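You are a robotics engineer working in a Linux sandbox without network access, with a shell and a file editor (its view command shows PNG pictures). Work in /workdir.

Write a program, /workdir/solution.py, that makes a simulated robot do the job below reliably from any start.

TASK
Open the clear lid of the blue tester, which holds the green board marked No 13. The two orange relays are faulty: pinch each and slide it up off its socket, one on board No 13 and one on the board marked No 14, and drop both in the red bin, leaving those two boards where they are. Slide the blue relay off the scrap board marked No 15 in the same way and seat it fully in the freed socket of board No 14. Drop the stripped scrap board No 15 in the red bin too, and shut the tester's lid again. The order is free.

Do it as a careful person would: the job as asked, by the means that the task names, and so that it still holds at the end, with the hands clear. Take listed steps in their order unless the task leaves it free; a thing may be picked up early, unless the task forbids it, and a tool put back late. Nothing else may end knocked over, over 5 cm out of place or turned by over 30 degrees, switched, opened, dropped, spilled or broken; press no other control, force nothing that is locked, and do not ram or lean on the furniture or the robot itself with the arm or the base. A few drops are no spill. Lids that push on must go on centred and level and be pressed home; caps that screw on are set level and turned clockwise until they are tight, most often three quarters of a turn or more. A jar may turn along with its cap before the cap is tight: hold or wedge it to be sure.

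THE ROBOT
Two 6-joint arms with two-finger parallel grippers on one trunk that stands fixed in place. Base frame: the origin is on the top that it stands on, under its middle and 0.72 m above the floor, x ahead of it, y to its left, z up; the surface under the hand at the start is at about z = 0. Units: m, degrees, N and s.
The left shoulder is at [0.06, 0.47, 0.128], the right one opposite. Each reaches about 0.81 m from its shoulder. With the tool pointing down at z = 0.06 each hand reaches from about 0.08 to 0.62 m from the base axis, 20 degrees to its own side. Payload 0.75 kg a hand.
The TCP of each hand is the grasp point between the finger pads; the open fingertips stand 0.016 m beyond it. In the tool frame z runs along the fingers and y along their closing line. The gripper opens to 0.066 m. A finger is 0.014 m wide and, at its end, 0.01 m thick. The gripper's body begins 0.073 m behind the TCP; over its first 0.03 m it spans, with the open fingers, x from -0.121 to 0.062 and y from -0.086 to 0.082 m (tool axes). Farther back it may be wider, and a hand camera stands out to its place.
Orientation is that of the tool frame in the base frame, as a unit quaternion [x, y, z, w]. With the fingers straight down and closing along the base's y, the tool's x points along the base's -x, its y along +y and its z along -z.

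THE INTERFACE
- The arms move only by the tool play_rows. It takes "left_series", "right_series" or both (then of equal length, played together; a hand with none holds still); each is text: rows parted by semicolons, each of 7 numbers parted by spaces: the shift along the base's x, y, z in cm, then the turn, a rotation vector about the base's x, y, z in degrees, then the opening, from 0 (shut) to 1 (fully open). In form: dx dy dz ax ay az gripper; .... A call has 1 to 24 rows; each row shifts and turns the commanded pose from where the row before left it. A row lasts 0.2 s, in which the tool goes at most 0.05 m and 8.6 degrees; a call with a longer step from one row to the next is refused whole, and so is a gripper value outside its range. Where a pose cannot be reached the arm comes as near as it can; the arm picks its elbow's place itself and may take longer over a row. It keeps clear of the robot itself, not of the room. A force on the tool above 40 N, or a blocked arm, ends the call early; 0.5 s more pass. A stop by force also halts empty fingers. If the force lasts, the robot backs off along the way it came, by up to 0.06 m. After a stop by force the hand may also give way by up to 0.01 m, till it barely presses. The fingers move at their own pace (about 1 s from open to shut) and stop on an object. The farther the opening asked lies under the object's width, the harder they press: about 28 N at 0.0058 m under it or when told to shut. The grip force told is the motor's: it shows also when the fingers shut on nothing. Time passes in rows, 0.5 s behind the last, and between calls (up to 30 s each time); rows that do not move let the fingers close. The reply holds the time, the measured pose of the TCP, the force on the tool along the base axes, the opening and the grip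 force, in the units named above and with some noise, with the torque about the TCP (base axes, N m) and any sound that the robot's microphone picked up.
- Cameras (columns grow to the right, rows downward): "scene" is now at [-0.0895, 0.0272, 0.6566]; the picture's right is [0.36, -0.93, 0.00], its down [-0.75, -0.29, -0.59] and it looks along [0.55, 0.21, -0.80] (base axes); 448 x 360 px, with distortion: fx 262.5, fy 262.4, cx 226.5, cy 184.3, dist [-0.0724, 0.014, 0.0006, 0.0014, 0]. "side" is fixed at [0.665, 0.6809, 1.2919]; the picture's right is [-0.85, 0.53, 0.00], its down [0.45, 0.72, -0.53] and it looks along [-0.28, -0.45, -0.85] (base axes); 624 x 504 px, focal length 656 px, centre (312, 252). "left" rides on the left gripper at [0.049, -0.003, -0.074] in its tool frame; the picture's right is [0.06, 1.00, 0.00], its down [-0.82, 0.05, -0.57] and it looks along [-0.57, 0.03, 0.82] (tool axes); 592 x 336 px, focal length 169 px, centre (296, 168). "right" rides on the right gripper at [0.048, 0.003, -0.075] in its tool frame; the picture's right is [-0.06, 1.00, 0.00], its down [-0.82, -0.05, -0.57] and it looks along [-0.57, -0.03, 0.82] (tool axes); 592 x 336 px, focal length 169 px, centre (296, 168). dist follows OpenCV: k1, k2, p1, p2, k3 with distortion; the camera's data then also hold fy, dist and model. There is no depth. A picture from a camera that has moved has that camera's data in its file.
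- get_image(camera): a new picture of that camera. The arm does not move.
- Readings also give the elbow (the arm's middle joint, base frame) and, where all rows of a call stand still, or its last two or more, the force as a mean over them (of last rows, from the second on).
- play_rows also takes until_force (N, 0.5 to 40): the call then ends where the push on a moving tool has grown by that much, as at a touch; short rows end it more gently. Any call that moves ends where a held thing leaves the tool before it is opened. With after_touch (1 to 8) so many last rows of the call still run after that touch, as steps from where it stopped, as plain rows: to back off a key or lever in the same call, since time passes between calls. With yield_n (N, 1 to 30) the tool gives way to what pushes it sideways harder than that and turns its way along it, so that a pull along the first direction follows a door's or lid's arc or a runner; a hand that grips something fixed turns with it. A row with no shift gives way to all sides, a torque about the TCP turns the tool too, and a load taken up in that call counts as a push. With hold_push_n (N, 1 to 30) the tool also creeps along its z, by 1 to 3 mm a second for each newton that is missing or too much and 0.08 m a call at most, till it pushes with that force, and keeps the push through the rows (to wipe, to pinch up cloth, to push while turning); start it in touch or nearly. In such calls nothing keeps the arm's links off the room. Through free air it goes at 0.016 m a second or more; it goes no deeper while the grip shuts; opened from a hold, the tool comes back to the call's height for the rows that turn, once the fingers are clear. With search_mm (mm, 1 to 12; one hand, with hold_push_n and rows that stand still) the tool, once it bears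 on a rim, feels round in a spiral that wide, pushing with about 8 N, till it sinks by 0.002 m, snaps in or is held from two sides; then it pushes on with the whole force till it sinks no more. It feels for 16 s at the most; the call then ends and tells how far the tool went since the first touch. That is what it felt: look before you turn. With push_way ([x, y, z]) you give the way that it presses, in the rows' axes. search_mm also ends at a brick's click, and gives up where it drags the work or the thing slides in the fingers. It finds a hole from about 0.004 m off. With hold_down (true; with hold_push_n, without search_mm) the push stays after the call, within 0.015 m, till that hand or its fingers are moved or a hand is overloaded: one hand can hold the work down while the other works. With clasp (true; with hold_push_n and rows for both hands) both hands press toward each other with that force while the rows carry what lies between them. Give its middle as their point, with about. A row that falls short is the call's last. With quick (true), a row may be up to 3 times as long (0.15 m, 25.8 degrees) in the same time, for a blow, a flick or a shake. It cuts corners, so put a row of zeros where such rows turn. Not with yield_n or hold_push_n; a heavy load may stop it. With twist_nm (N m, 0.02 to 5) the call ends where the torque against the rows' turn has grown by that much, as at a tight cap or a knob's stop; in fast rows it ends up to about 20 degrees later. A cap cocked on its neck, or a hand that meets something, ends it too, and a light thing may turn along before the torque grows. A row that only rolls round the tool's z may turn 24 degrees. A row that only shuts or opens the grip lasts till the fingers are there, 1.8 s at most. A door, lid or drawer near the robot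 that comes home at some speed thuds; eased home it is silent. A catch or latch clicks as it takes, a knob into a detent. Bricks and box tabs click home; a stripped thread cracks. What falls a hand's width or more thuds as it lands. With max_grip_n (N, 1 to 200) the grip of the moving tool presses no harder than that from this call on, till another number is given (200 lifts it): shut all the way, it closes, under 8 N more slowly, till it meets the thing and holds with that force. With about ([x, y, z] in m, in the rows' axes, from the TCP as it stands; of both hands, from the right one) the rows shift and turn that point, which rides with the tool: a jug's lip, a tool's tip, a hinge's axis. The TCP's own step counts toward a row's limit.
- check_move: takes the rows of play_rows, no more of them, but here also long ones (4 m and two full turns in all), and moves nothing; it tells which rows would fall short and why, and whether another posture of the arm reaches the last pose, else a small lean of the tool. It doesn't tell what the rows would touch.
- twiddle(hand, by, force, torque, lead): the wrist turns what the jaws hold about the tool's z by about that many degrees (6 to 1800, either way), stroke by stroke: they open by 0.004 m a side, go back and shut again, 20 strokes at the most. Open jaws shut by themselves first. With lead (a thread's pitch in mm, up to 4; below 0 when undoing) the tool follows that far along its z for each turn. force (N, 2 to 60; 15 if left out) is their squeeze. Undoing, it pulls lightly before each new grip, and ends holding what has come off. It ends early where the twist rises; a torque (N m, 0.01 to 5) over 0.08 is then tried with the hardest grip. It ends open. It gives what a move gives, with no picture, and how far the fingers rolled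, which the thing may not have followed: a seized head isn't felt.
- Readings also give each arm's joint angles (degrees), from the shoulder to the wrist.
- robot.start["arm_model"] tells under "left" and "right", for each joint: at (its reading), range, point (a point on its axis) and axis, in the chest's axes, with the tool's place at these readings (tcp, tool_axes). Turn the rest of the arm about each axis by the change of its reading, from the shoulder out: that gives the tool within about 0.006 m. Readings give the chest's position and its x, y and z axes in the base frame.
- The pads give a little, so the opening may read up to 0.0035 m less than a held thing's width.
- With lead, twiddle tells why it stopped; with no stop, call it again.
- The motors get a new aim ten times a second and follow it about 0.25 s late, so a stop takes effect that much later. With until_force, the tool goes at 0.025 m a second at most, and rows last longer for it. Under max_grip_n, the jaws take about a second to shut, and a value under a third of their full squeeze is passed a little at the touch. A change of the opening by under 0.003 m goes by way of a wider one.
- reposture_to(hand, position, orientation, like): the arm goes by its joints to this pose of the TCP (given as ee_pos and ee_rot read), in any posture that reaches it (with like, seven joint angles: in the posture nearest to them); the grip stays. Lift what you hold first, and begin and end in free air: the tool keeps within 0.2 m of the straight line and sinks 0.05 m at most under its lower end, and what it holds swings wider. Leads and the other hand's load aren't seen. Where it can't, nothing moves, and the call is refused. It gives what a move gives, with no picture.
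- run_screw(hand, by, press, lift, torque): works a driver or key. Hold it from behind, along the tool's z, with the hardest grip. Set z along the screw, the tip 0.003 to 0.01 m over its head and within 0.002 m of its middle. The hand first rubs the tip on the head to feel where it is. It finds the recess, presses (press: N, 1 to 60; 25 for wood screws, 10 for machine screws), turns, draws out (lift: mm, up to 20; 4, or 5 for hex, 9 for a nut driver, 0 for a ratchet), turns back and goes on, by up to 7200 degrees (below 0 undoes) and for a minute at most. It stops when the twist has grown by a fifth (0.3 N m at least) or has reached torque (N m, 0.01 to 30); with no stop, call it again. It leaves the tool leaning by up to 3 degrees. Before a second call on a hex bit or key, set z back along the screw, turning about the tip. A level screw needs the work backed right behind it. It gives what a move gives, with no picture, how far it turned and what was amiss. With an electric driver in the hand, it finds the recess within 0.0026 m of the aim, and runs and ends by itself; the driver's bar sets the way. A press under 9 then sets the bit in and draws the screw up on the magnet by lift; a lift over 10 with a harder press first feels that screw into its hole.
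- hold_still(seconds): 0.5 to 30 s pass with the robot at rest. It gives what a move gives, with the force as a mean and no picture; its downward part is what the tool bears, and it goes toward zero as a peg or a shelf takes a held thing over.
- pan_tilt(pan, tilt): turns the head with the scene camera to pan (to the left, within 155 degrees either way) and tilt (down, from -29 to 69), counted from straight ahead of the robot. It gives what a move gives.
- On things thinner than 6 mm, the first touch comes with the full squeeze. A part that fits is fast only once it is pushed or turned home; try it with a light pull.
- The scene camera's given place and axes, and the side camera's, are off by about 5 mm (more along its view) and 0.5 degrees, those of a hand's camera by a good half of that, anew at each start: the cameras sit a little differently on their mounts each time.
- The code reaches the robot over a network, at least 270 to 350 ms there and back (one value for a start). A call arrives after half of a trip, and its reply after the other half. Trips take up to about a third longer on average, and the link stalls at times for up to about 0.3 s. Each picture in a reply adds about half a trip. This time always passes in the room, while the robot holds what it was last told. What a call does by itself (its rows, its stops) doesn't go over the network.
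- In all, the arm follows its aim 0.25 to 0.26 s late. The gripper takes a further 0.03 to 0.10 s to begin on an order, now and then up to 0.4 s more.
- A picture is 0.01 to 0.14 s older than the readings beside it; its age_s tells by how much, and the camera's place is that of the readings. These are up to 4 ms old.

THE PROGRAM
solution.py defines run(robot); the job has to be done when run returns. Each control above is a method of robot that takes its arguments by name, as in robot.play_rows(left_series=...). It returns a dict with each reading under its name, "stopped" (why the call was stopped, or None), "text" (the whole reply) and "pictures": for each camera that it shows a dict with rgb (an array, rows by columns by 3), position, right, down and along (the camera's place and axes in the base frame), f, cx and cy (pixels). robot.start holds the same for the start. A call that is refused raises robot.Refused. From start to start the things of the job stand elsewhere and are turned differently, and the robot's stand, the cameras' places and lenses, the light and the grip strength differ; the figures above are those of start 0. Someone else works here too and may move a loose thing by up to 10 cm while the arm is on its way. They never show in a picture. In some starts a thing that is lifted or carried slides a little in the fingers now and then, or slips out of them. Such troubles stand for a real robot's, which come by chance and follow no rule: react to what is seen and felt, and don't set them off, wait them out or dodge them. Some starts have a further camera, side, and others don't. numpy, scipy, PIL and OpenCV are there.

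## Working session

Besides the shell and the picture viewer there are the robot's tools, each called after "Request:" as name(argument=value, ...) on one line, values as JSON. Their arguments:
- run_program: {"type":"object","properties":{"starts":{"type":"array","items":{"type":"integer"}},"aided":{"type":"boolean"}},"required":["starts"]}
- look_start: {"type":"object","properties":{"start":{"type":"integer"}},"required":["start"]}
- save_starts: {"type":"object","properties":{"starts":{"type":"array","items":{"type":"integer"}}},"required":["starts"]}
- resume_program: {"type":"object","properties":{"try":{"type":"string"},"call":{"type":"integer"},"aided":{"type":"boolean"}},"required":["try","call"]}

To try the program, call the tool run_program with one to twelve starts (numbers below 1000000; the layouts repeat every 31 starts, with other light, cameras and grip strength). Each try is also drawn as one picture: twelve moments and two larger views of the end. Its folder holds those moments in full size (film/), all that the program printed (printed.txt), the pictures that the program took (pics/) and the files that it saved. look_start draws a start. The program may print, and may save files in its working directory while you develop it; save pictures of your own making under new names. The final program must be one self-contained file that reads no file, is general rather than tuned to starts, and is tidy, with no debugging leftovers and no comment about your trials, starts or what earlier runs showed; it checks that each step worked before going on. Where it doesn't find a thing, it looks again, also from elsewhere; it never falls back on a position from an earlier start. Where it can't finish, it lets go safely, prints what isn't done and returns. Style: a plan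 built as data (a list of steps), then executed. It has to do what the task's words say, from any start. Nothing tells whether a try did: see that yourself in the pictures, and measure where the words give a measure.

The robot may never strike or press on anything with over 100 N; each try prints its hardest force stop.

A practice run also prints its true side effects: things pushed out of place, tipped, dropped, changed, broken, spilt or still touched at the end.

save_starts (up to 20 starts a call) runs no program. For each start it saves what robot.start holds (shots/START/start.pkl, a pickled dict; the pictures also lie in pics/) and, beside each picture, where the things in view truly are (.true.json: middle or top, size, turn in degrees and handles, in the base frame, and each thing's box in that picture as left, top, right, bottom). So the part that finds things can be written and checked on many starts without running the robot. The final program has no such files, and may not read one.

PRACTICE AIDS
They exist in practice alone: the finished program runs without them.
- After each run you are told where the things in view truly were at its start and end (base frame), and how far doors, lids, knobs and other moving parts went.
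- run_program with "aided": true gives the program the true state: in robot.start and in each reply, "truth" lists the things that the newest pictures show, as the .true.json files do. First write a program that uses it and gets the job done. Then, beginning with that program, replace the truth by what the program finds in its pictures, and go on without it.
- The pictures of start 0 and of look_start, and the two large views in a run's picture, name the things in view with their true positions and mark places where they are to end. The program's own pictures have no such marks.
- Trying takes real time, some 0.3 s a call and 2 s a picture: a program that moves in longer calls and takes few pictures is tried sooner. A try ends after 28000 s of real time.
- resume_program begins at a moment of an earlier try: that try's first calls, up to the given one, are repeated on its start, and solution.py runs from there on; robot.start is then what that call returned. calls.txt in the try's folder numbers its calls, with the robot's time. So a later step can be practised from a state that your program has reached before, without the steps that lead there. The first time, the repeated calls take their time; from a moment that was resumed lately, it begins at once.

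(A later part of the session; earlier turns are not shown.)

```bash
cd /workdir && cat src/a_head.py src/c_arm.py
```

```text
"""Relay repair at the tester bench, done with the left arm.

Lengths are in metres, angles in degrees and poses are 4x4 matrices in the base frame. The scene
camera tells roughly where things lie; the hand camera measures each one just before it is touched.
"""
import itertools
from contextlib import suppress

import cv2
import numpy as np
from scipy.ndimage import binary_erosion, binary_fill_holes, map_coordinates
from scipy.spatial import cKDTree
from scipy.spatial.transform import Rotation

# Shapes. A board's frame lies under its middle, with y along it toward the relay's socket.
BOARD_HALF = np.array([0.059, 0.079])
BOARD_TOP = 0.0016
BOARD_DOTS = 0.001 * np.array([
    (-34.3, 58.4), (-41.2, 45.8), (1.8, 24.7), (37.2, 22.9), (34.5, 21.5), (-25.4, 20.9),
    (26.5, 19.1), (-31.6, 16.4), (0.4, 15.5), (-17.4, 14.6), (22.1, 14.0), (-11.8, 12.3),
    (-53.9, 12.0), (15.2, 11.6), (36.1, 11.1), (-6.2, 5.6), (-6.9, 2.3), (10.9, -0.2),
    (-10.5, -0.6), (17.1, -0.7), (5.3, -7.6), (-19.5, -9.4), (-11.6, -9.5), (-53.0, -9.7),
    (22.1, -10.7), (15.3, -11.2), (3.8, -12.5), (-0.8, -16.6), (8.8, -17.3), (-51.3, -17.7),
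    (-26.0, -18.6), (-3.0, -20.0), (23.6, -22.5), (16.0, -24.6), (42.3, -29.1), (30.4, -30.9),
    (-19.2, -31.0), (14.0, -32.1), (25.2, -32.7), (-16.7, -34.1), (32.7, -34.3), (41.6, -34.3),
    (29.1, -39.1), (-18.6, -39.7), (-50.7, -39.8), (12.2, -40.2), (-26.0, -41.5), (-10.5, -41.7),
    (21.9, -41.8), (-35.2, -42.1), (47.7, -45.1), (-1.1, -45.7), (-50.2, -47.4), (-25.6, -49.7),
    (-37.4, -50.3), (14.8, -50.3), (4.6, -50.9), (-14.5, -51.4), (24.7, -51.7), (40.9, -52.2),
    (-47.6, -56.3), (26.7, -61.0), (35.0, -61.8), (17.4, -62.4), (-3.9, -62.8), (-35.8, -63.6),
    (42.7, -64.3), (-28.3, -64.7), (-11.8, -66.5), (-53.9, -68.3), (26.5, -71.4), (-21.5, -71.8),
    (46.2, -72.3), (-35.4, -72.9), (-45.9, -74.1), (-3.3, -75.4), (-28.1, -75.4), (6.9, -76.0)])
BOARD_PADS = np.array([(-0.055, -0.075), (-0.055, 0.075), (0.055, -0.075), (0.055, 0.075)])
CAPACITORS = [(-0.044, 0.0045, 0.022), (-0.044, -0.025, 0.022), (0.039, -0.012, 0.022)]
CAPACITOR_HALF = np.array([0.007, 0.007, 0.011])
SOCKET_DEPTH = 0.006
CORNERS = np.array(list(itertools.product((-1, 1), repeat=3)))
RELAY_HALF = np.array([0.025, 0.016, 0.015])
RELAY_SEAT = np.array([0.002, 0.052, 0.0166])
RELAY = [CORNERS * RELAY_HALF]
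RELAY_FOOT = RELAY[0][::2]
RELAY_LABEL = np.stack(np.mgrid[-42:43, -26:27, 30:31], -1)[:, :, 0] * 0.0005
BIN_HALF, BIN_RIM = np.array([0.1175, 0.075]), 0.125
BIN = [CORNERS * half + middle for half, middle in (
    ((0.1175, 0.075, 0.0325), (0, 0, 0.0325)), ((0.002, 0.075, 0.0625), (-0.1155, 0, 0.0625)),
    ((0.1175, 0.002, 0.0625), (0, -0.073, 0.0625)), ((0.1175, 0.002, 0.0625), (0, 0.073, 0.0625)))]
BIN_MOUTH = [np.array([(x, y, z) for x, z in ((-0.1175, 0.125), (0.1175, 0.125), (0.1175, 0.065))
                       for y in (-0.075, 0.075)])]

# The tester, in the frame of the board that it holds.
CRADLE_HEIGHT = 0.052
HINGE = np.array([0.081, 0.0, 0.012])
BAR, BAR_HALF = np.array([-0.063, 0.0, 0.080]), 0.03
LID_OPEN = 83

# The gripper, in the tool's frame.
JAW_SPAN, PAD_MIDDLE = 0.066, 0.004
OPEN_FINGERS = [np.array([(0.0091, 0.033, 0.0155), (-0.0006, 0.033, 0.0153), (-0.006, 0.033, -0.0195),
                          (0.0145, 0.0475, -0.0095)]) * (1, side, 1) for side in (-1, 1)]

# Boxes (lowest corner, highest corner) round things, for keeping clear of them.
FINGER_BOXES = [((-0.003, 0, 0), (0.011, 0.01, 0.016)), ((-0.007, 0, -0.025), (0.018, 0.02, 0)),
                ((-0.02, 0, -0.073), (0.028, 0.042, -0.025))]
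PALM_BOXES = [((-0.035, -0.086, -0.11), (0.035, 0.086, -0.073)), ((-0.121, -0.025, -0.11), (0.07, 0.025, -0.073))]
BENCH_BOX = ((-2, -2, -1), (2, 2, 0))
SHOULDER_BOX = ((-0.2, -0.1, -0.13), (0.1, 0.1, 0.06))
BOARD_BOX = ((*-BOARD_HALF, 0), (*BOARD_HALF, BOARD_TOP))
CAPACITOR_BOXES = [((-0.051, -0.032, 0), (-0.037, 0.012, 0.024)), ((0.033, -0.018, 0), (0.045, 0.008, 0.024))]
RELAY_BOX = (-RELAY_HALF, RELAY_HALF)
TESTER_BOXES = [((-0.16, -0.115, -0.052), (0.09, 0.115, 0.001)), ((-0.145, -0.107, 0), (-0.1, -0.013, 0.032))]
LID_BOXES = [((-0.024, -0.105, -0.079), (0.144, 0.105, -0.02)), ((-0.005, -0.04, -0.02), (0.005, 0.04, 0.005))]
BIN_BOX = ((*-BIN_HALF - 0.005, 0), (*BIN_HALF + 0.005, BIN_RIM + 0.012))
MARGIN = 0.012
TRAVEL_HEIGHT, CARRY_HEIGHT = 0.19, 0.068
# How far a gripped thing is lifted straight up, and how far it may slide down in the fingers.
LIFT, SAG = 0.04, 0.012
# Where, off the socket's middle as seen, the relay is dipped in turn.
PROBES = 0.0011 * np.array([(0, 0), (0, 0), (0, 1), (0, -1), (1, 0), (-1, 0), (1, 1), (-1, -1), (1, -1), (-1, 1),
                            (0, 0), (0, 2), (0, -2), (2, 0), (-2, 0)])
JOINT_ROOM = (4, 4, 4, 22, 4, 22)

# The part of the bench within the left arm's reach, a place clear of it, and places from which to search it.
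WORK_MIDDLE, WORK_HALF = np.array([0.31, 0.25]), (0.27, 0.45)
ASIDE = (0.22, 0.3, 0.3)
LOOKOUTS = [(x, y) for y in (0.15, 0.3, 0.45, 0.0) for x in (0.22, 0.35)] + [(0.1, 0.12), (0.1, 0.28)]
# Spots on which a thing may be put down, and the room that it needs there to be gripped again.
SPOTS = np.mgrid[0.12:0.39:0.02, 0.05:0.35:0.015, 0:1].reshape(3, -1).T
ELBOW_ROOM = ((-0.035, -0.04, 0), (0.025, 0.04, 0.03))

TRIES = 8


# ---------------------------------------------------------------- the arm

class Setback(Exception):
    """A step did not go as planned. It is tried again until the costs of its setbacks add up to TRIES."""
    cost = 1


class GraveSetback(Setback):
    """The hand has met something, or a whole search was in vain."""
    cost = TRIES / 2


class Impasse(Setback):
    """A step cannot be done, and trying again will not help."""
    cost = TRIES


class Arm:
    """The left arm, steered in true poses despite its soft joints and its offset readings."""

    def __init__(self, robot):
        self.robot = robot
        model, chest = robot.start["arm_model"]["left"], np.array(robot.start["chest position"])
        self.real = norm(model["axis"], axis=1) > 0.5
        self.axes = np.array(model["axis"])[self.real]
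        self.axes /= norm(self.axes, axis=1, keepdims=True)
        self.points = np.array(model["point"])[self.real] + chest
        self.low, self.high = np.array(model["range"])[self.real].T
        self.home_joints = np.array(model["at"])[self.real]
        self.home = frame(model["tcp"] + chest,
                          Rotation.from_matrix(np.transpose(model["tool_axes"])).as_rotvec(degrees=True))
        # By how much each joint's command must lead it when it turns forward (row 0) or back (row 1).
        self.lead = np.array([[0.15, 0.0, 0.05, 0.15, 0.2, 0.2], [-0.15, -1.7, -0.75, -0.15, -0.2, -0.3]])
        # What the readings lack of the true pose, as last seen.
        self.tilt, self.rise = np.eye(3), 0.0
        self.jaws, self.command = 1.0, None
        self.note(robot.start)

    def note(self, reply):
        self.read = frame(reply["left_ee_pos"], Rotation.from_quat(reply["left_ee_rot"]).as_rotvec(degrees=True))
        self.angles, self.opening = list(reply["left_joint angles"]), reply["left_opening"]
        return reply

    @property
    def tool(self):
        pose = moved(self.read, (0, 0, self.rise))
        pose[:3, :3] = self.tilt @ pose[:3, :3]
        return pose

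    def as_read(self, tool):
        pose = moved(tool, (0, 0, -self.rise))
        pose[:3, :3] = self.tilt.T @ pose[:3, :3]
        return pose

    def forward(self, joints):
        """The tool's pose at these joint angles, and how it changes with each (per radian)."""
        pose, axes, points = np.eye(4), [], []
        for axis, point, change in zip(self.axes, self.points, joints - self.home_joints):
            axes.append(pose[:3, :3] @ axis)
            points.append(placed(pose, point))
            pose = pose @ frame(point, axis * change) @ frame(-point)
        pose = pose @ self.home
        return pose, np.hstack([np.cross(axes, pose[:3, 3] - np.array(points)), axes]).T

    def solve(self, goal, joints):
        """The joint angles near these that give a pose."""
        for _ in range(30):
            pose, slope = self.forward(joints)
            error = np.r_[goal[:3, 3] - pose[:3, 3], np.radians(turn_of(goal @ inv(pose)))]
            if norm(error) < 1e-5:
                return joints
            change = np.degrees(np.linalg.solve(slope.T @ slope + 1e-6 * np.eye(6), slope.T @ error))
            joints = joints + change * min(1, 15 / np.abs(change).max())
        raise Setback("a pose is out of reach")

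    def route(self, tools, step):
        """The joint angles on the straight way from here through these poses."""
        path = [self.solve(self.read, np.array(self.angles)[self.real])]
        for pose in between([self.read, *map(self.as_read, tools)], step):
            path.append(self.solve(pose, path[-1]))

    def strain(self, *tools):
        """By how many degrees the way through these poses comes too near a joint's end or flips the wrist."""
        try:
            path = self.route(tools, 0.03)
        except Setback:
            return np.inf
        excess = (np.maximum(self.low - path, path - self.high) + JOINT_ROOM).max(1).clip(0)
        return max(excess.max() - excess[0], excess[-1], np.abs(np.diff(path, axis=0)).max() - 25)

    def eased(self, tool):
        """The pose, with the wrist tipped toward the shoulder as far as it takes to reach it."""
        shoulder, elbow, wrist = self.points[[1, 2, 4]]
        reach = norm(elbow - shoulder) + norm(wrist - elbow) - 0.02
        axis = np.cross((0, 0, 1), shoulder - tool[:3, 3])
        for lean in range(0, 50, 2):
            tipped = turned(tool, lean * axis / norm(axis), tool[:3, 3])
            if norm(placed(self.as_read(tipped) @ inv(self.home), wrist) - shoulder) < reach:
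                break
        return tipped

    def raised(self, tool, height=TRAVEL_HEIGHT):
        return self.eased(moved(tool, (0, 0, max(0, height - tool[2, 3]))))

    def fingers(self, jaws):
        """Solids that make up the fingers, in the tool's frame."""
        return [(lattice(box) + (0, jaws * JAW_SPAN / 2, 0)) * (1, side, 1) for box in FINGER_BOXES for side in (-1, 1)]

    def body(self, jaws):
        """Points of the gripper, in the tool's frame."""
        return np.vstack([*self.fingers(jaws), lattice(*PALM_BOXES)])

    def rows(self, commands):
        """The rows that lead from the first of these commanded poses through the others."""
        steps = ([*(100 * (after - before)[:3, 3]), *turn_of(after @ inv(before)), self.jaws]
                 for before, after in zip(commands, commands[1:]))
        return "; ".join(" ".join(f"{value:.4f}" for value in step) for step in steps)

    def reaches(self, *tools):
        """Whether the way through these poses strains no joint and keeps clear of the robot's own body."""
        if self.strain(*tools):
            return False
        self.anchor()
        rows = self.rows([self.command, *map(self.as_read, tools)])
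        return "would meet" not in self.robot.check_move(left_series=rows)["text"]

    def play(self, commands, **options):
        """Sends commanded poses, as many at a time as a call takes."""
        commands = [self.command, *between([self.command, *commands], 0.045)]
        for start in range(0, len(commands) - 1, 24):
            part, self.command = commands[start:start + 25], None
            reply = self.note(self.robot.play_rows(left_series=self.rows(part), **options))
            if reply["stopped"]:
                raise (Setback if "left the tool" in reply["stopped"] else GraveSetback)(reply["stopped"])
            if "out of reach" in reply["text"] or apart(self.read, part[-1])[0] > 0.05:
                raise Setback("the arm fell short of its aim")
            self.command = part[-1]
            if self.jaws == 0 and self.empty:
                raise Setback("the fingers are empty")

    @property
    def empty(self):
        return self.opening < 0.004

    def anchor(self, anew=False):
        """Rows are relative, so the commanded pose must be known exactly: sets it if it isn't, or anew."""
        if anew or self.command is None:
            here = self.read if self.command is None else self.command
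            with suppress(self.robot.Refused):
                self.note(self.robot.reposture_to(hand="left", position=here[:3, 3].tolist(), like=self.angles,
                                                  orientation=Rotation.from_matrix(here[:3, :3]).as_quat().tolist()))
            self.command = here

    def glide(self, *tools, step=0.03, free=True):
        """Moves straight through these poses. Free of contact, it learns the leads from where it ends."""
        self.anchor()
        path = self.route(tools, step)
        if (np.maximum(self.low - path, path - self.high)[1:] > 0).any():
            raise Setback("a joint would pass its end")
        ways = np.clip(np.diff(path, axis=0) / 0.03, -1, 1)
        middle, half = self.lead.mean(0), (self.lead[0] - self.lead[1]) / 2
        aims = [path[0] + ways[0] * half, *(path[1:] + ways * half), *[path[-1] + ways[-1] * half] * 2, path[-1]]
        self.play([self.forward(aim + middle)[0] for aim in aims])
        if free:
            short = np.clip(path[-1] - self.solve(self.read, path[-1]), -1, 1)
            self.lead += 0.6 * short * [ways[-1] == 1, ways[-1] == -1]
            self.lead = np.array([self.lead.max(0).clip(-0.8, 0.8), self.lead.min(0).clip(-3.5, 0.3)])

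    def settle(self, tool, within=0.0015, step=0.01):
        """Goes to a pose and corrects until the readings agree with it."""
        for _ in range(4):
            self.glide(tool, step=step)
            distance, angle = apart(self.tool, tool)
            if distance < within and angle < 1:
                return

    def way_to(self, tool, height=TRAVEL_HEIGHT):
        """Poses that lead up, across and down to this one, unwinding the wrist on the way if need be."""
        start, end = self.raised(self.tool, height), self.raised(tool, height)
        unwound = self.eased(pointing((start + end)[:3, 3] / 2, spin=-45))
        return min([start, end, self.eased(tool)], [start, unwound, end, self.eased(tool)],
                   key=lambda way: self.strain(*way))

    def travel(self, tool, height=TRAVEL_HEIGHT):
        self.glide(*self.way_to(tool, height))

    def grip(self, jaws, force=200):
        self.anchor()
        self.jaws = jaws
        self.play([self.command] * 2, max_grip_n=force)
```

```bash
cd /workdir && sed -n 1,360p src/d_job.py
```

```text
# ---------------------------------------------------------------- what is known of the bench

HALF_TURN = frame(turn=(0, 0, 180))


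def tipped_grips(thing, grips, spin, best_lean=0):
    """Grips in a thing's frame, each also leaned and turned half round; those near this spin and lean first."""
    wanted = pointing((0, 0, 0), spin=spin)[:3, 0]
    found = []
    for (rank, grip), lean, twin in itertools.product(enumerate(grips), (0, -15, 15, -27, 27, -38), (0, 180)):
        leaned = frame((-0.01 * np.sin(np.radians(lean)), 0, 0), (0, lean, 0))
        grip = grip @ frame(turn=(0, 0, twin)) @ leaned @ frame((-PAD_MIDDLE, 0, 0))
        found.append((20 * rank + abs(lean - best_lean) - 40 * ((thing @ grip)[:3, 0] @ wanted), grip))
    return [grip for _, grip in sorted(found, key=lambda item: item[0])]


def relay_grips(relay, axes=(1, 2, 0), best_lean=0):
    """Grips from above on a relay that close along those of these axes that lie nearly level."""
    grips = []
    for closing in relay[:3, list(axes)].T:
        if abs(closing[2]) < 0.5:
            across = np.cross(closing, (0, 0, -1)) / np.hypot(*closing[:2])
            grip = relay.copy()
            grip[:3, :3] = np.column_stack([across, closing, np.cross(across, closing)])
            grips.append(backed(inv(relay) @ grip, np.abs(grip[:3, 2] @ relay[:3, :3]) @ RELAY_HALF - 0.002))
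    return tipped_grips(relay, grips, 0, best_lean)


def bar_grip(tester, angle):
    place = placed(inv(tester) @ lid_pose(tester, angle), (0, 0, 0))
    return backed(tester @ pointing(place, lean=-15 + 22 * angle / LID_OPEN, spin=90), 0.004)


def followed(tester, angle, tool):
    """The tester's pose, shifted across the way of its lid's handle until that lies where this tool holds it."""
    off = (tool - bar_grip(tester, angle))[:3, 3]
    way = (bar_grip(tester, angle + 1) - bar_grip(tester, angle))[:3, 3]
    return moved(tester, off - way * (off @ way) / (way @ way))


class Bench:
    """Where things are, and the ways of finding that out."""

    def __init__(self, robot):
        self.robot, self.arm = robot, Arm(robot)
        self.mount = inv(self.arm.read) @ View(robot.start["pictures"]["left"]).camera
        self.boards, self.lid = {}, 0.0
        self.sockets = {13: "orange", 14: "orange", 15: "blue"}
        self.bin, self.bin_from_head, self.bin_pixels = None, None, None
        self.label = None
        # The carried thing's pose in the tool's frame, and its box.
        self.hold, self.load = None, None

    def seat(self, number):
        return self.boards[number] @ frame(RELAY_SEAT)

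    def blocks(self):
        """All that the hand must keep clear of."""
        blocks = [(np.eye(4), BENCH_BOX), (frame(self.arm.points[1]), SHOULDER_BOX), (self.bin, BIN_BOX)]
        blocks += itertools.product(self.boards.values(), [BOARD_BOX, *CAPACITOR_BOXES])
        blocks += [(self.seat(number), RELAY_BOX) for number in self.sockets]
        blocks += [(self.boards[13], box) for box in TESTER_BOXES]
        return blocks + [(lid_pose(self.boards[13], self.lid), box) for box in LID_BOXES]

    def cleared(self, tool, body):
        """A pose of the tool, raised until these points in its frame are clear of everything."""
        blocks = self.blocks()
        poses = (self.arm.eased(moved(tool, (0, 0, lift))) for lift in np.arange(0, 0.3, 0.005))
        return next((pose for pose in poses if not crowding(placed(pose, body), blocks)), self.arm.raised(tool))

    def in_bin(self, pose):
        place = placed(inv(self.bin), pose[:3, 3])
        return (np.abs(place) < (*BIN_HALF, 0.09)).all()

    def hand_view(self, shots=1):
        """The hand camera's view; the mean of several shots has less grain."""
        pictures = [self.robot.get_image(camera="left")["pictures"]["left"] for _ in range(shots)]
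        view = View({**pictures[-1], "rgb": np.mean([picture["rgb"] for picture in pictures], 0)})
        view.camera = self.arm.tool @ self.mount
        return view

    def head_view(self):
        return View(self.robot.get_image(camera="scene")["pictures"]["scene"])

    def look_around(self, likely):
        """Views of the hand camera: from above the places that likely(head's view) gives, then all over."""
        self.arm.glide(self.arm.raised(self.arm.tool))
        for x, y in [*likely(self.head_view()), *LOOKOUTS]:
            nearest = 0.18 if abs(y - self.arm.points[0, 1]) < 0.15 else 0.11
            self.arm.travel(pointing((np.clip(x + 0.01, nearest, 0.36), y, 0.21)), min(self.arm.tool[2, 3], 0.29))
            yield self.hand_view(shots=2)

    def note_board(self, number, view, pose):
        """Notes a board's pose. Those that stay put lie level, so they also correct the arm's readings."""
        if number != 15:
            fix = turned(np.eye(4), np.degrees(np.cross(pose[:3, 2], (0, 0, 1))), self.arm.tool[:3, 3])
            rise = (CRADLE_HEIGHT if number == 13 else 0) - (fix @ pose)[2, 3]
            self.arm.tilt, self.arm.rise = fix[:3, :3] @ self.arm.tilt, self.arm.rise + rise
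            view.camera, pose = (moved(fix, (0, 0, rise)) @ seen for seen in (view.camera, pose))
        self.boards[number] = pose

    def socket_holds(self, view, board):
        """The colour of the relay in a board's socket, or None."""
        mask = silhouette(view, RELAY, board @ frame(RELAY_SEAT)) > 0
        for colour in ("orange", "blue"):
            if (tint(view.rgb[mask], colour) > 0).sum() > 0.25 * mask.sum():
                return colour
        return None

    def identify(self, view, pose, sought):
        """A board's number, by the tester that holds it, else by its relay, else by its place."""
        if abs(pose[2, 3] - CRADLE_HEIGHT) < 0.025 and apart(pose, self.boards.get(13, pose))[0] < 0.12:
            return 13
        holds = self.socket_holds(view, pose)
        by_relay = [number for number in (14, 15) if holds and self.sockets.get(number) == holds]
        by_place = [number for number, known in self.boards.items() if np.less(apart(pose, known), (0.03, 12)).all()]
        return (by_relay + by_place + [sought if sought in self.boards and sought != 13 else None])[0]

    def lying_places(self, number):
        """Views of the bench, each with a pose in which a board seems to lie flat there."""
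        def likely(view):
            last = [self.boards[number]] if number in self.boards else []
            fresh = [pose for pose in green_places(view, frame((*WORK_MIDDLE, 0.02)))
                     if all(norm((pose - known)[:2, 3]) > 0.06 for known in self.boards.values())]
            return [pose[:2, 3] for pose in last + fresh]

        for view in self.look_around(likely):
            for z in (0, CRADLE_HEIGHT):
                for pose in green_places(view, frame((*WORK_MIDDLE, z))):
                    if norm((pose - self.arm.tool)[:2, 3]) < 0.12:
                        yield view, pose

    def leaning_places(self):
        """Views of the bin's near wall, each with a pose in which a board seems to lean against it."""
        for x in (0, -0.07, 0.07) if self.bin is not None else ():
            wall = self.along_bin((x, BIN_HALF[1], 0.11))
            self.arm.travel(wall @ frame((0, 0.06, 0.05), (-35, 0, 0)) @ pointing((0, 0, 0), spin=-90))
            view = self.hand_view(shots=2)
            for tilt in range(76, 35, -5):
                plane = wall @ frame(turn=(-tilt, 0, 0)) @ frame((0, 0.06, 0))
                for pose in green_places(view, plane, (0.12, 0.1))[:1]:
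                    yield view, pose

    def search(self, number):
        """Looks for a board anew."""
        for view, guess in itertools.chain(self.lying_places(number), self.leaning_places()):
            pose = fit_board(view, guess, reach=0.045, turn=180)
            found = None if pose is None else self.identify(view, pose, number)
            if found:
                self.note_board(found, view, pose)
            if found == number:
                return
        raise GraveSetback(f"board No {number} was not found")

    def measure(self, number):
        """Measures a board from where the hand is; gives the view and whether the board showed in it."""
        for shots in (1, 4):
            view = self.hand_view(shots)
            pose = fit_board(view, self.boards[number])
            if pose is not None:
                self.note_board(number, view, pose)
                break
        return view, pose is not None

    def sight(self, number):
        """Measures a board that must show from here; gives the view."""
        view, showed = self.measure(number)
        if not showed:
            self.search(number)
            raise Setback(f"board No {number} did not show where it was last seen")
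        return view

    def see_lid(self):
        """Measures the lid's angle, and leaves the hand before its handle."""
        for seen_from_above in (False, True, True):
            self.arm.travel(backed(bar_grip(self.boards[13], self.lid), 0.06))
            view, showed = self.measure(13)
            angle, expected = fit_lid(view, self.boards[13], self.lid), self.lid
            if angle is not None and (showed or seen_from_above):
                self.lid = angle
                if abs(angle - expected) < 10:
                    return
            self.arm.glide(self.above_lid())
            angle = fit_lid(self.sight(13), self.boards[13], self.lid)
            self.lid = self.lid if angle is None else angle
        raise Setback("the lid's handle was not found")

    def above_lid(self):
        return pointing(placed(self.boards[13], (-0.03, 0, 0.235)), spin=90)

    def behind_hand(self, view):
        """The pixels that the fingers and what they carry may hide."""
        shape = self.arm.fingers(self.arm.opening / JAW_SPAN)
        if self.hold is not None:
            shape.append(placed(self.hold, lattice(self.load)))
        return grown(silhouette(view, shape, self.arm.tool), 5)

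    def watch_bin(self):
        """Tells whether the bin looks moved to the head camera, and finds it anew if so."""
        def reddish(view):
            return np.maximum(tint(view.rgb, "red"), tint(view.rgb, "orange")) > 0

        view = self.head_view()
        if self.bin is not None:
            near = grown(silhouette(view, BIN, self.bin_from_head), 10) & ~self.behind_hand(view)
            if binary_erosion(near & (reddish(view) != self.bin_pixels), np.ones((3, 3))).sum() < 40:
                return False
        pose = find_bin(view)
        for pan in (0, -25, 20):
            if pose is None:
                self.arm.travel(pointing(ASIDE))
                self.robot.pan_tilt(pan=pan, tilt=55)
                view = self.head_view()
                pose = find_bin(view)
        if pose is None:
            raise Setback("the red bin was not found")
        self.bin = pose if self.bin is None else self.bin @ inv(self.bin_from_head) @ pose
        self.bin_from_head, self.bin_pixels = pose, reddish(view)
        return True

    def along_bin(self, place):
        """A pose in the bin's frame, turned so that its x points away from the robot."""
        return self.bin @ (np.eye(4) if self.bin[0, 0] > 0 else HALF_TURN) @ frame(place)

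    def see_bin(self):
        """Measures the bin with the hand camera above it; gives the view."""
        view = self.hand_view()
        score = np.where(self.behind_hand(view), np.nan, coloured(view, "red"))
        pose, share = fit_outline(view, score, BIN, self.bin, (0.02, 0.02, 0.003, 0.7, 0.7, 4), (36, 20, 10, 4, 2))
        if share > 0.5:
            self.bin = frame((*pose[:2, 3], 0), (0, 0, heading(pose)))
        return view

    def area_in_bin(self, colour):
        """How much of the bin's floor shows this colour, in square metres."""
        step, covered = 0.002, False
        for x in (-0.03, -0.1):
            self.arm.travel(self.along_bin((x, 0.03, 0)) @ pointing((0, 0, 0.2), spin=-90))
            image, _ = self.see_bin().flat(self.bin @ frame((0, 0, 0.02)), BIN_HALF, step)
            covered |= tint(image, colour) > 0
        return covered.sum() * step ** 2

    def astray(self, view, colour):
        """A score that is 1 where this colour shows, but not in the bin nor in a socket known to hold it."""
        score = coloured(view, colour)
        score[silhouette(view, BIN_MOUTH, self.bin) > 0] = 0
        for number in self.sockets:
            if self.sockets[number] == colour:
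                score[silhouette(view, [1.3 * RELAY[0]], self.seat(number)) > 0] = 0
        return solid(score)

    def rested(self, view, relay, colour):
        """A relay's pose, slid along the line of sight until it lies on the bench or (if orange) the tester."""
        low, high = TESTER_BOXES[0]
        place = placed(inv(self.boards[13]), relay[:3, 3])
        on_tester = colour == "orange" and (np.less(low, place) & np.less(place, high))[:2].all()
        gap = placed(relay, RELAY[0])[:, 2].min() - CRADLE_HEIGHT * on_tester
        sight = relay[:3, 3] - view.camera[:3, 3]
        return moved(relay, sight / sight[2] * (np.clip(gap, -0.003, 0.008) - gap))

    def loose_relays(self, view, colour, slack):
        """The poses of the relays that seem to lie outside the bin, with at most this slack in their distance."""
        for seen in find_relays(view, self.astray(view, colour)):
            relay = self.rested(view, seen, colour)
            if apart(relay, seen)[0] < slack and not self.in_bin(relay):
                yield relay

    def view_from_above(self, thing, height):
        above = self.cleared(pointing(thing[:3, 3] + (-0.005, 0, height)), self.arm.body(1.0))
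        self.arm.travel(above, height=0 if apart(above, self.arm.tool)[0] < 0.05 else TRAVEL_HEIGHT)
        return self.hand_view()

    def find_stray(self, colour):
        """The pose of a relay that lies loose, or None."""
        def likely(view):
            here = self.arm.tool[:2, 3]
            places = [view.on_level(middle, 0.04)[:2] for _, middle in patches(self.astray(view, colour), 25)]
            places = sorted((place for place in places if (np.abs(place - WORK_MIDDLE) < WORK_HALF).all()),
                            key=lambda place: norm(place - here))
            return [here, *places[:3]]

        self.arm.grip(1.0)
        for view in self.look_around(likely):
            tried = []
            for relay in self.loose_relays(view, colour, 0.04):
                if all(apart(relay, other)[0] > 0.04 for other in tried):
                    tried.append(relay)
                    for pose in self.loose_relays(self.view_from_above(relay, 0.11), colour, 0.015):
                        return pose
        return None

    def blue_relay(self, view, guess):
        """The blue relay's exact pose if it shows its label about there, either way round, or None."""
        outlined, _ = fit_outline(view, coloured(view, "blue"), RELAY, guess,
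                                  (0.008, 0.003, 0.008, 2, 5, 2), (16, 10, 5, 2.5))
        for start, twin in itertools.product((guess, outlined), (np.eye(4), HALF_TURN)):
            pose = fit_label(view, self.label, start @ twin)
            if pose is not None:
                return pose
        return None


# ---------------------------------------------------------------- the steps

class Job(Bench):
    """Each step goes on from whatever state it finds, so it can be run again after a setback."""

    def __init__(self, robot):
        super().__init__(robot)
        self.binned, self.upset = 0.0, False
        self.probes = itertools.cycle(PROBES)

    # ---- handling

    def pick(self, pose, grips, half, locate, box):
        """Lifts a thing by a part of this half size, with the clearest of these grips.

        locate(last pose) measures the thing on the way, and box is the room that it takes up.
        """
        arm, blocks = self.arm, self.blocks()

        def width(grip):
            return 2 * np.abs(grip[:3, 1]) @ half

        def jaws(grip):
            return min(1.0, (width(grip) + 0.024) / JAW_SPAN)

        def cramped(grip):
            sweep = np.vstack([arm.body(jaws(grip)) - (0, 0, back) for back in (0, 0.03, 0.06)])
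            return round(crowding(placed(pose @ grip, sweep), blocks) / 0.005)

        for _ in range(3):
            grip = next((grip for grip in sorted(grips, key=cramped)[:16]
                         if arm.reaches(*arm.way_to(backed(pose @ grip, 0.06)), pose @ grip)), None)
            if grip is None or cramped(grip) > 8:
                raise Setback("there is no room or reach for a grip")
            arm.travel(backed(pose @ grip, 0.06))
            arm.grip(jaws(grip))
            for distance in (0.025, 0):
                pose, last, blocks = locate(pose), pose, self.blocks()
                if not np.less(apart(pose, last), (0.025, 25)).all():
                    break
                arm.settle(backed(pose @ grip, distance), within=0.003 if distance else 0.0015)
            else:
                break
        else:
            raise Setback("the thing does not stay where it was seen")
        for distance in (0.003, 0.006, 0.02):
            arm.grip(0.0)
            if arm.opening < width(grip) + 0.003:
                break
            arm.grip(jaws(grip))
            arm.settle(backed(pose @ grip, distance))
        else:
            raise Setback("the fingers close on more than they should")
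        self.hold, self.load = inv(arm.tool) @ pose, box
        start = arm.tool
        for height in (0.004, 0.009, LIFT):
```

```bash
cd /workdir && sed -n 360,710p src/d_job.py
```

```text
        for height in (0.004, 0.009, LIFT):
            arm.glide(moved(start, (0, 0, height)), step=0.003)

    def laden_body(self, sag=0.0):
        """Points of the gripper and of what it carries, in the tool's frame."""
        load = placed(self.hold, lattice(self.load)) + (0, 0, sag)
        return np.vstack([self.arm.body(self.arm.opening / JAW_SPAN), load])

    def carry(self, goal):
        """Takes the carried thing to a pose of the tool, low over the bench and over what stands on it."""
        arm, body = self.arm, self.laden_body(SAG)
        way = [moved(tool, (0, 0, CARRY_HEIGHT - tool[2, 3])) for tool in (arm.tool, *arm.way_to(goal, 0)[1:])]
        way = [way[0], *between(way, 0.02)]
        lifts = np.array([self.cleared(tool, body)[2, 3] - CARRY_HEIGHT for tool in way])
        ramps = 0.025 * (np.abs(np.arange(len(way)) - np.arange(len(way))[:, None]) - 1).clip(0)
        way = [arm.eased(moved(tool, (0, 0, lift))) for tool, lift in zip(way, (lifts - ramps).max(1))]
        way.append(arm.eased(goal))
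        arm.glide(*(arm.way_to(goal) if arm.strain(*way) else way))

    def set_down(self, tool):
        """Puts the carried thing on the nearest spot with room to grip it again, the tool turned like this one."""
        arm, here, blocks = self.arm, self.arm.tool[:3, 3], self.blocks()[1:]
        tool = moved(tool, -tool[:3, 3])
        tool[2, 3] = -placed(tool @ self.hold, lattice(self.load))[:, 2].min()
        floor = lattice(ELBOW_ROOM)
        room = np.vstack([placed(tool, self.laden_body()), placed(tool, arm.body(1.0)),
                          placed(pointing((0.01, 0, 0.03), lean=15), arm.body(1.0))])

        def awkward(spot):
            return 200 * crowding(floor + spot, blocks) + 50 * crowding(room + spot, blocks) + norm(spot - here)

        spot = next((spot for spot in sorted(SPOTS, key=awkward)[:25]
                     if arm.reaches(*arm.way_to(moved(tool, spot - (0, 0, 0.01))))), None)
        if spot is None:
            raise Setback("there is no spot within reach to put the thing down")
        self.carry(moved(tool, spot + (0, 0, 0.02)))
        arm.glide(moved(tool, spot), step=0.004, free=False)
        self.let_go()
        arm.glide(backed(arm.tool, 0.05), step=0.015)

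    def carry_over_bin(self, aim):
        self.watch_bin()
        self.carry(aim())
        if self.watch_bin():
            self.carry(aim())

    def drop_in_bin(self, tool, room):
        """Lowers the carried thing toward this pose while the gripper's body clears the rim, and lets go."""
        self.arm.glide(self.cleared(tool, lattice(*PALM_BOXES)), step=0.012)
        self.let_go(room)

    def let_go(self, room=0.016):
        self.hold = None
        self.arm.grip(min(1.0, (self.arm.opening + room) / JAW_SPAN))

    def regroup(self):
        """Gets clear after a setback, keeping hold of what is still carried."""
        if self.hold is None or self.arm.empty:
            self.let_go(0.024)
        with suppress(Setback):
            self.arm.glide(self.arm.eased(backed(self.arm.tool, 0.06 if self.hold is None else 0.02)),
                           step=0.015, free=False)

    # ---- relays

    def pull_relay(self, number):
        """Pinches a board's relay and slides it up off its socket."""
        colour = self.sockets[number]

        def locate(_):
            view = self.sight(number)
            if self.socket_holds(view, self.boards[number]) != colour:
                del self.sockets[number]
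                raise Setback(f"no {colour} relay shows on board No {number}")
            if colour == "blue":
                self.label = label_of(view, self.seat(number))
            return self.seat(number)

        try:
            self.pick(self.seat(number), relay_grips(self.seat(number), axes=[1]), RELAY_HALF, locate, RELAY_BOX)
        finally:
            if self.arm.jaws == 0:
                del self.sockets[number]
        board = fit_board(self.hand_view(), self.boards[number])
        if board is None or apart(board, self.boards[number])[0] > 0.008:
            self.arm.glide(moved(self.arm.tool, (0, 0, -LIFT)), step=0.003, free=False)
            self.let_go()
            raise Setback(f"board No {number} does not show in its place under the lifted relay")

    def pick_stray(self, relay, grips, colour):
        """Picks up a relay that lies loose at about this pose."""
        def locate(last):
            view = self.hand_view()
            score = self.astray(view, colour)
            seen, _ = fit_outline(view, score, RELAY, last, (0.01, 0.01, 0.01, 2, 2, 2), (16, 10, 5, 2.5, 2))
            if overlap(view, score, RELAY, seen) < 0.7:
                raise Setback(f"the {colour} relay is no longer where it was seen")
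            return self.rested(view, seen, colour)

        self.pick(relay, grips, RELAY_HALF, locate, RELAY_BOX)

    def fetch_blue_relay(self, target):
        """Picks up the fallen blue relay, rolling it over on the bench until its label is on top."""
        arm = self.arm
        for _ in range(8):
            relay = self.find_stray("blue")
            if relay is None:
                raise GraveSetback("the blue relay was not found")
            relay = max((relay @ frame(turn=(roll, 0, 0)) for roll in range(0, 360, 90)), key=lambda pose: pose[2, 2])
            upright = self.blue_relay(self.view_from_above(relay, 0.065), relay)
            if upright is None:
                self.pick_stray(relay, relay_grips(relay, axes=[0] if tilt_of(relay) < 35 else [1, 2], best_lean=15),
                                "blue")
                self.set_down(pointing((0, 0, 0), lean=-48))
                continue
            self.pick_stray(upright, relay_grips(upright, axes=[1]), "blue")
            above = self.over_socket(target, (0, 0, 0.012))
            if not arm.strain(*arm.way_to(above)) and not crowding(placed(above, arm.body(0.5)), self.blocks()):
                return
            self.set_down(inv(self.hold))
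        raise Impasse("the blue relay could not be set upright")

    # ---- steps

    def survey(self):
        self.arm.grip(1.0)
        for number in (14, 15, 13):
            if number not in self.boards:
                self.search(number)
        view = self.hand_view()
        brightness = np.maximum(view.rgb, self.robot.start["pictures"]["left"]["rgb"]).max(-1)
        mount = fit_mount(view, self.arm.tool, brightness)
        if mount is None:
            raise Setback("the fingers were not made out")
        self.mount = mount
        self.watch_bin()

    def swing_lid(self, goal):
        arm = self.arm
        arm.travel(self.above_lid())
        arm.grip(0.36)
        self.see_lid()
        tester = self.boards[13]
        arm.settle(bar_grip(tester, self.lid), within=0.002)
        arm.grip(0.0, force=15)
        end = goal if goal else -2
        for stop in np.linspace(self.lid, end + np.sign(self.lid - end) * 6, 5)[1:]:
            tester = followed(tester, self.lid, arm.tool)
            arm.glide(*(bar_grip(tester, angle) for angle in np.linspace(self.lid, stop, 6)[1:]), free=False)
            self.lid = stop
        tester = followed(tester, self.lid, arm.tool)
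        arm.glide(bar_grip(tester, end), step=0.002, free=False)
        arm.grip(0.36)
        self.lid = goal
        arm.glide(arm.eased(backed(bar_grip(tester, goal), 0.06)), step=0.015)
        self.see_lid()
        arm.glide(self.above_lid())
        if abs(self.lid - goal) > (5 if goal else 1.5):
            raise Setback(f"the lid stands at {self.lid:.0f} degrees")

    def scrap_relay(self, number):
        spot = 0.015 if self.binned else -0.045

        def over(z):
            return self.along_bin((spot, 0, 0)) @ pointing((0, 0, z))

        if number in self.sockets:
            if number == 13 and self.lid < LID_OPEN - 10:
                raise Impasse("the lid is not open")
            self.pull_relay(number)
        elif self.hold is None:
            stray = self.find_stray("orange")
            if stray is None and not self.gained_relay():
                raise GraveSetback("the relay shows neither in the bin nor on the bench")
            if stray is None:
                return
            self.pick_stray(stray, relay_grips(stray), "orange")
        self.carry_over_bin(lambda: over(TRAVEL_HEIGHT))
        self.see_bin()
        self.drop_in_bin(over(0.11), 0.012)
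        if not self.gained_relay():
            raise Setback("the relay does not show in the bin")

    def gained_relay(self):
        """Whether the bin holds more orange than when this was last so."""
        area = self.area_in_bin("orange")
        gained = area > self.binned + 0.0005
        if gained:
            self.binned = area
        return gained

    def is_seated(self, number):
        """Whether the blue relay sits fully in a board's socket."""
        above = self.seat(number) @ pointing((0, 0, 0.06))
        self.sockets.pop(number, None)
        self.arm.travel(above, height=0.08 if apart(above, self.arm.tool)[0] < 0.04 else TRAVEL_HEIGHT)
        relay = self.blue_relay(self.sight(number), self.seat(number))
        if relay is not None and (np.abs(self.foot(number, relay)) < (0.004, 0.004, 0.0028)).all():
            self.sockets[number] = "blue"
        return number in self.sockets

    def foot(self, number, relay):
        """By how much each corner of a relay's foot is off its place in a board's socket."""
        return placed(inv(self.seat(number)) @ relay, RELAY_FOOT) - RELAY_FOOT

    def over_socket(self, number, shift):
        """The tool's pose that holds the carried relay so far off its place in a board's socket."""
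        return self.seat(number) @ frame(shift) @ inv(self.hold)

    def enter_socket(self, number):
        """Lines the carried relay up over a socket and dips it, in one place after another, until it goes in."""
        aim, drift, lined_up = next(self.probes), np.zeros(2), False
        for _ in range(40):
            relay = self.blue_relay(self.sight(number), self.arm.tool @ self.hold)
            if relay is None:
                self.empty_hand()
                raise Setback("the blue relay's label does not show")
            self.hold = inv(self.arm.tool) @ relay
            foot = self.foot(number, relay)
            across, high = foot[:, :2], foot[:, 2].max()
            if np.abs(across).max() < 0.003 and high < SOCKET_DEPTH - 0.0012:
                return
            if lined_up:
                drift = np.clip(drift + 0.4 * (across.mean(0) - aim), -0.0015, 0.0015)
                aim = next(self.probes)
            lined_up = np.abs(across - aim).max() < 0.0008 and high < SOCKET_DEPTH + 0.004
            if lined_up:
                self.arm.glide(self.over_socket(number, (*aim - drift, 0.003)), step=0.003, free=False)
            else:
                self.arm.glide(self.over_socket(number, (*aim, 0.0083)), step=0.003)
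        raise Setback("the blue relay does not go into the socket")

    def move_relay(self, source, target):
        arm = self.arm
        if self.sockets.get(target) == "orange":
            raise Impasse(f"the socket of board No {target} is not free")
        if source in self.sockets:
            self.pull_relay(source)
        elif self.hold is None:
            if self.is_seated(target):
                return
            self.fetch_blue_relay(target)
        self.carry(self.over_socket(target, (0, 0, 0.03)))
        self.enter_socket(target)
        arm.glide(self.over_socket(target, (0, 0, -0.003)), step=0.002, free=False)
        arm.glide(arm.tool, free=False)
        self.let_go(0.02)
        arm.glide(backed(arm.tool, 0.03), step=0.008)
        if not self.is_seated(target):
            raise Setback("the blue relay is not seated")

    def scrap_board(self, number):
        arm = self.arm
        if number in self.sockets:
            raise Impasse(f"board No {number} is not stripped")

        def locate(_):
            self.sight(number)
            return self.boards[number]

        def over(z, aside=0.0):
            board = self.along_bin((-0.01, 0, z)) @ frame(turn=(0, 0, turn))
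            tool = board @ frame((-aside * np.sign(inv(self.hold)[0, 3]), 0, 0)) @ inv(self.hold)
            return turned(tool, np.degrees(np.cross(tool[:3, 2], (0, 0, -1))), board[:3, 3])

        if self.hold is None:
            if self.load is BOARD_BOX and self.area_in_bin("green") > 0.005:
                return
            self.search(number)
            board = self.boards[number]
            if self.in_bin(board):
                return
            grips = [pointing(place, spin=90) for place in CAPACITORS]
            grips = tipped_grips(board, grips, 90) if tilt_of(board) < 30 else tipped_grips(board, grips, -90, 27)
            self.pick(board, grips, CAPACITOR_HALF, locate, BOARD_BOX)
        turn = -90 if (inv(self.hold)[:3, 0] @ (0, 1, 0)) < 0 else 90
        self.carry_over_bin(lambda: over(0.17, aside=0.012))
        board = fit_board(self.see_bin(), arm.tool @ self.hold)
        if board is not None:
            self.hold = inv(arm.tool) @ board
        arm.settle(arm.eased(over(0.15)), within=0.003, step=0.02)
        self.drop_in_bin(over(0.09), 0.008)
        if self.area_in_bin("green") < 0.005:
            raise Setback(f"board No {number} does not show in the bin")

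    def withdraw(self):
        self.arm.travel(pointing(ASIDE))

    def empty_hand(self):
        if self.hold is not None:
            self.set_down(frame(turn=(0, 0, heading(self.arm.tool @ self.hold))) @ inv(self.hold))

    def give_up(self):
        """Puts down what is carried or, failing that, lets go of it where the hand has got to."""
        if not self.perform(Job.empty_hand):
            self.hold = None
            self.perform(Job.regroup)

    def perform(self, step, *arguments):
        """Runs a step, and again after a setback; tells whether it was done."""
        spent = 0
        while spent < TRIES:
            try:
                if self.upset:
                    self.regroup()
                self.upset = False
                self.arm.anchor(anew=True)
                step(self, *arguments)
                return True
            except (Setback, self.robot.Refused, np.linalg.LinAlgError) as setback:
                print(f"  setback: {setback}")
                self.upset = True
                spent += getattr(setback, "cost", 1)
        return False


# What is to be done, the step that does it, and whether all later steps depend on it.
PLAN = [
    ("find the boards and the bin", (Job.survey,), True),
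    ("open the tester's lid", (Job.swing_lid, LID_OPEN), False),
    ("drop the relay of board No 13 in the bin", (Job.scrap_relay, 13), False),
    ("shut the tester's lid", (Job.swing_lid, 0), False),
    ("drop the relay of board No 14 in the bin", (Job.scrap_relay, 14), False),
    ("seat the blue relay on board No 14", (Job.move_relay, 15, 14), False),
    ("drop board No 15 in the bin", (Job.scrap_board, 15), False),
    ("see that the blue relay is still seated", (Job.move_relay, 15, 14), False),
    ("take the hand clear", (Job.withdraw,), False),
]


def run(robot):
    job, undone = Job(robot), {}
    for index, (name, step, vital) in enumerate(PLAN):
        print(name)
        if job.perform(*step):
            undone.pop(step, None)
            continue
        job.give_up()
        for name, step, _ in PLAN[index:] if vital else [PLAN[index]]:
            undone.setdefault(step, name)
        if vital:
            break
    print("Not done: " + "; ".join(undone.values()) if undone else "All done.")
```

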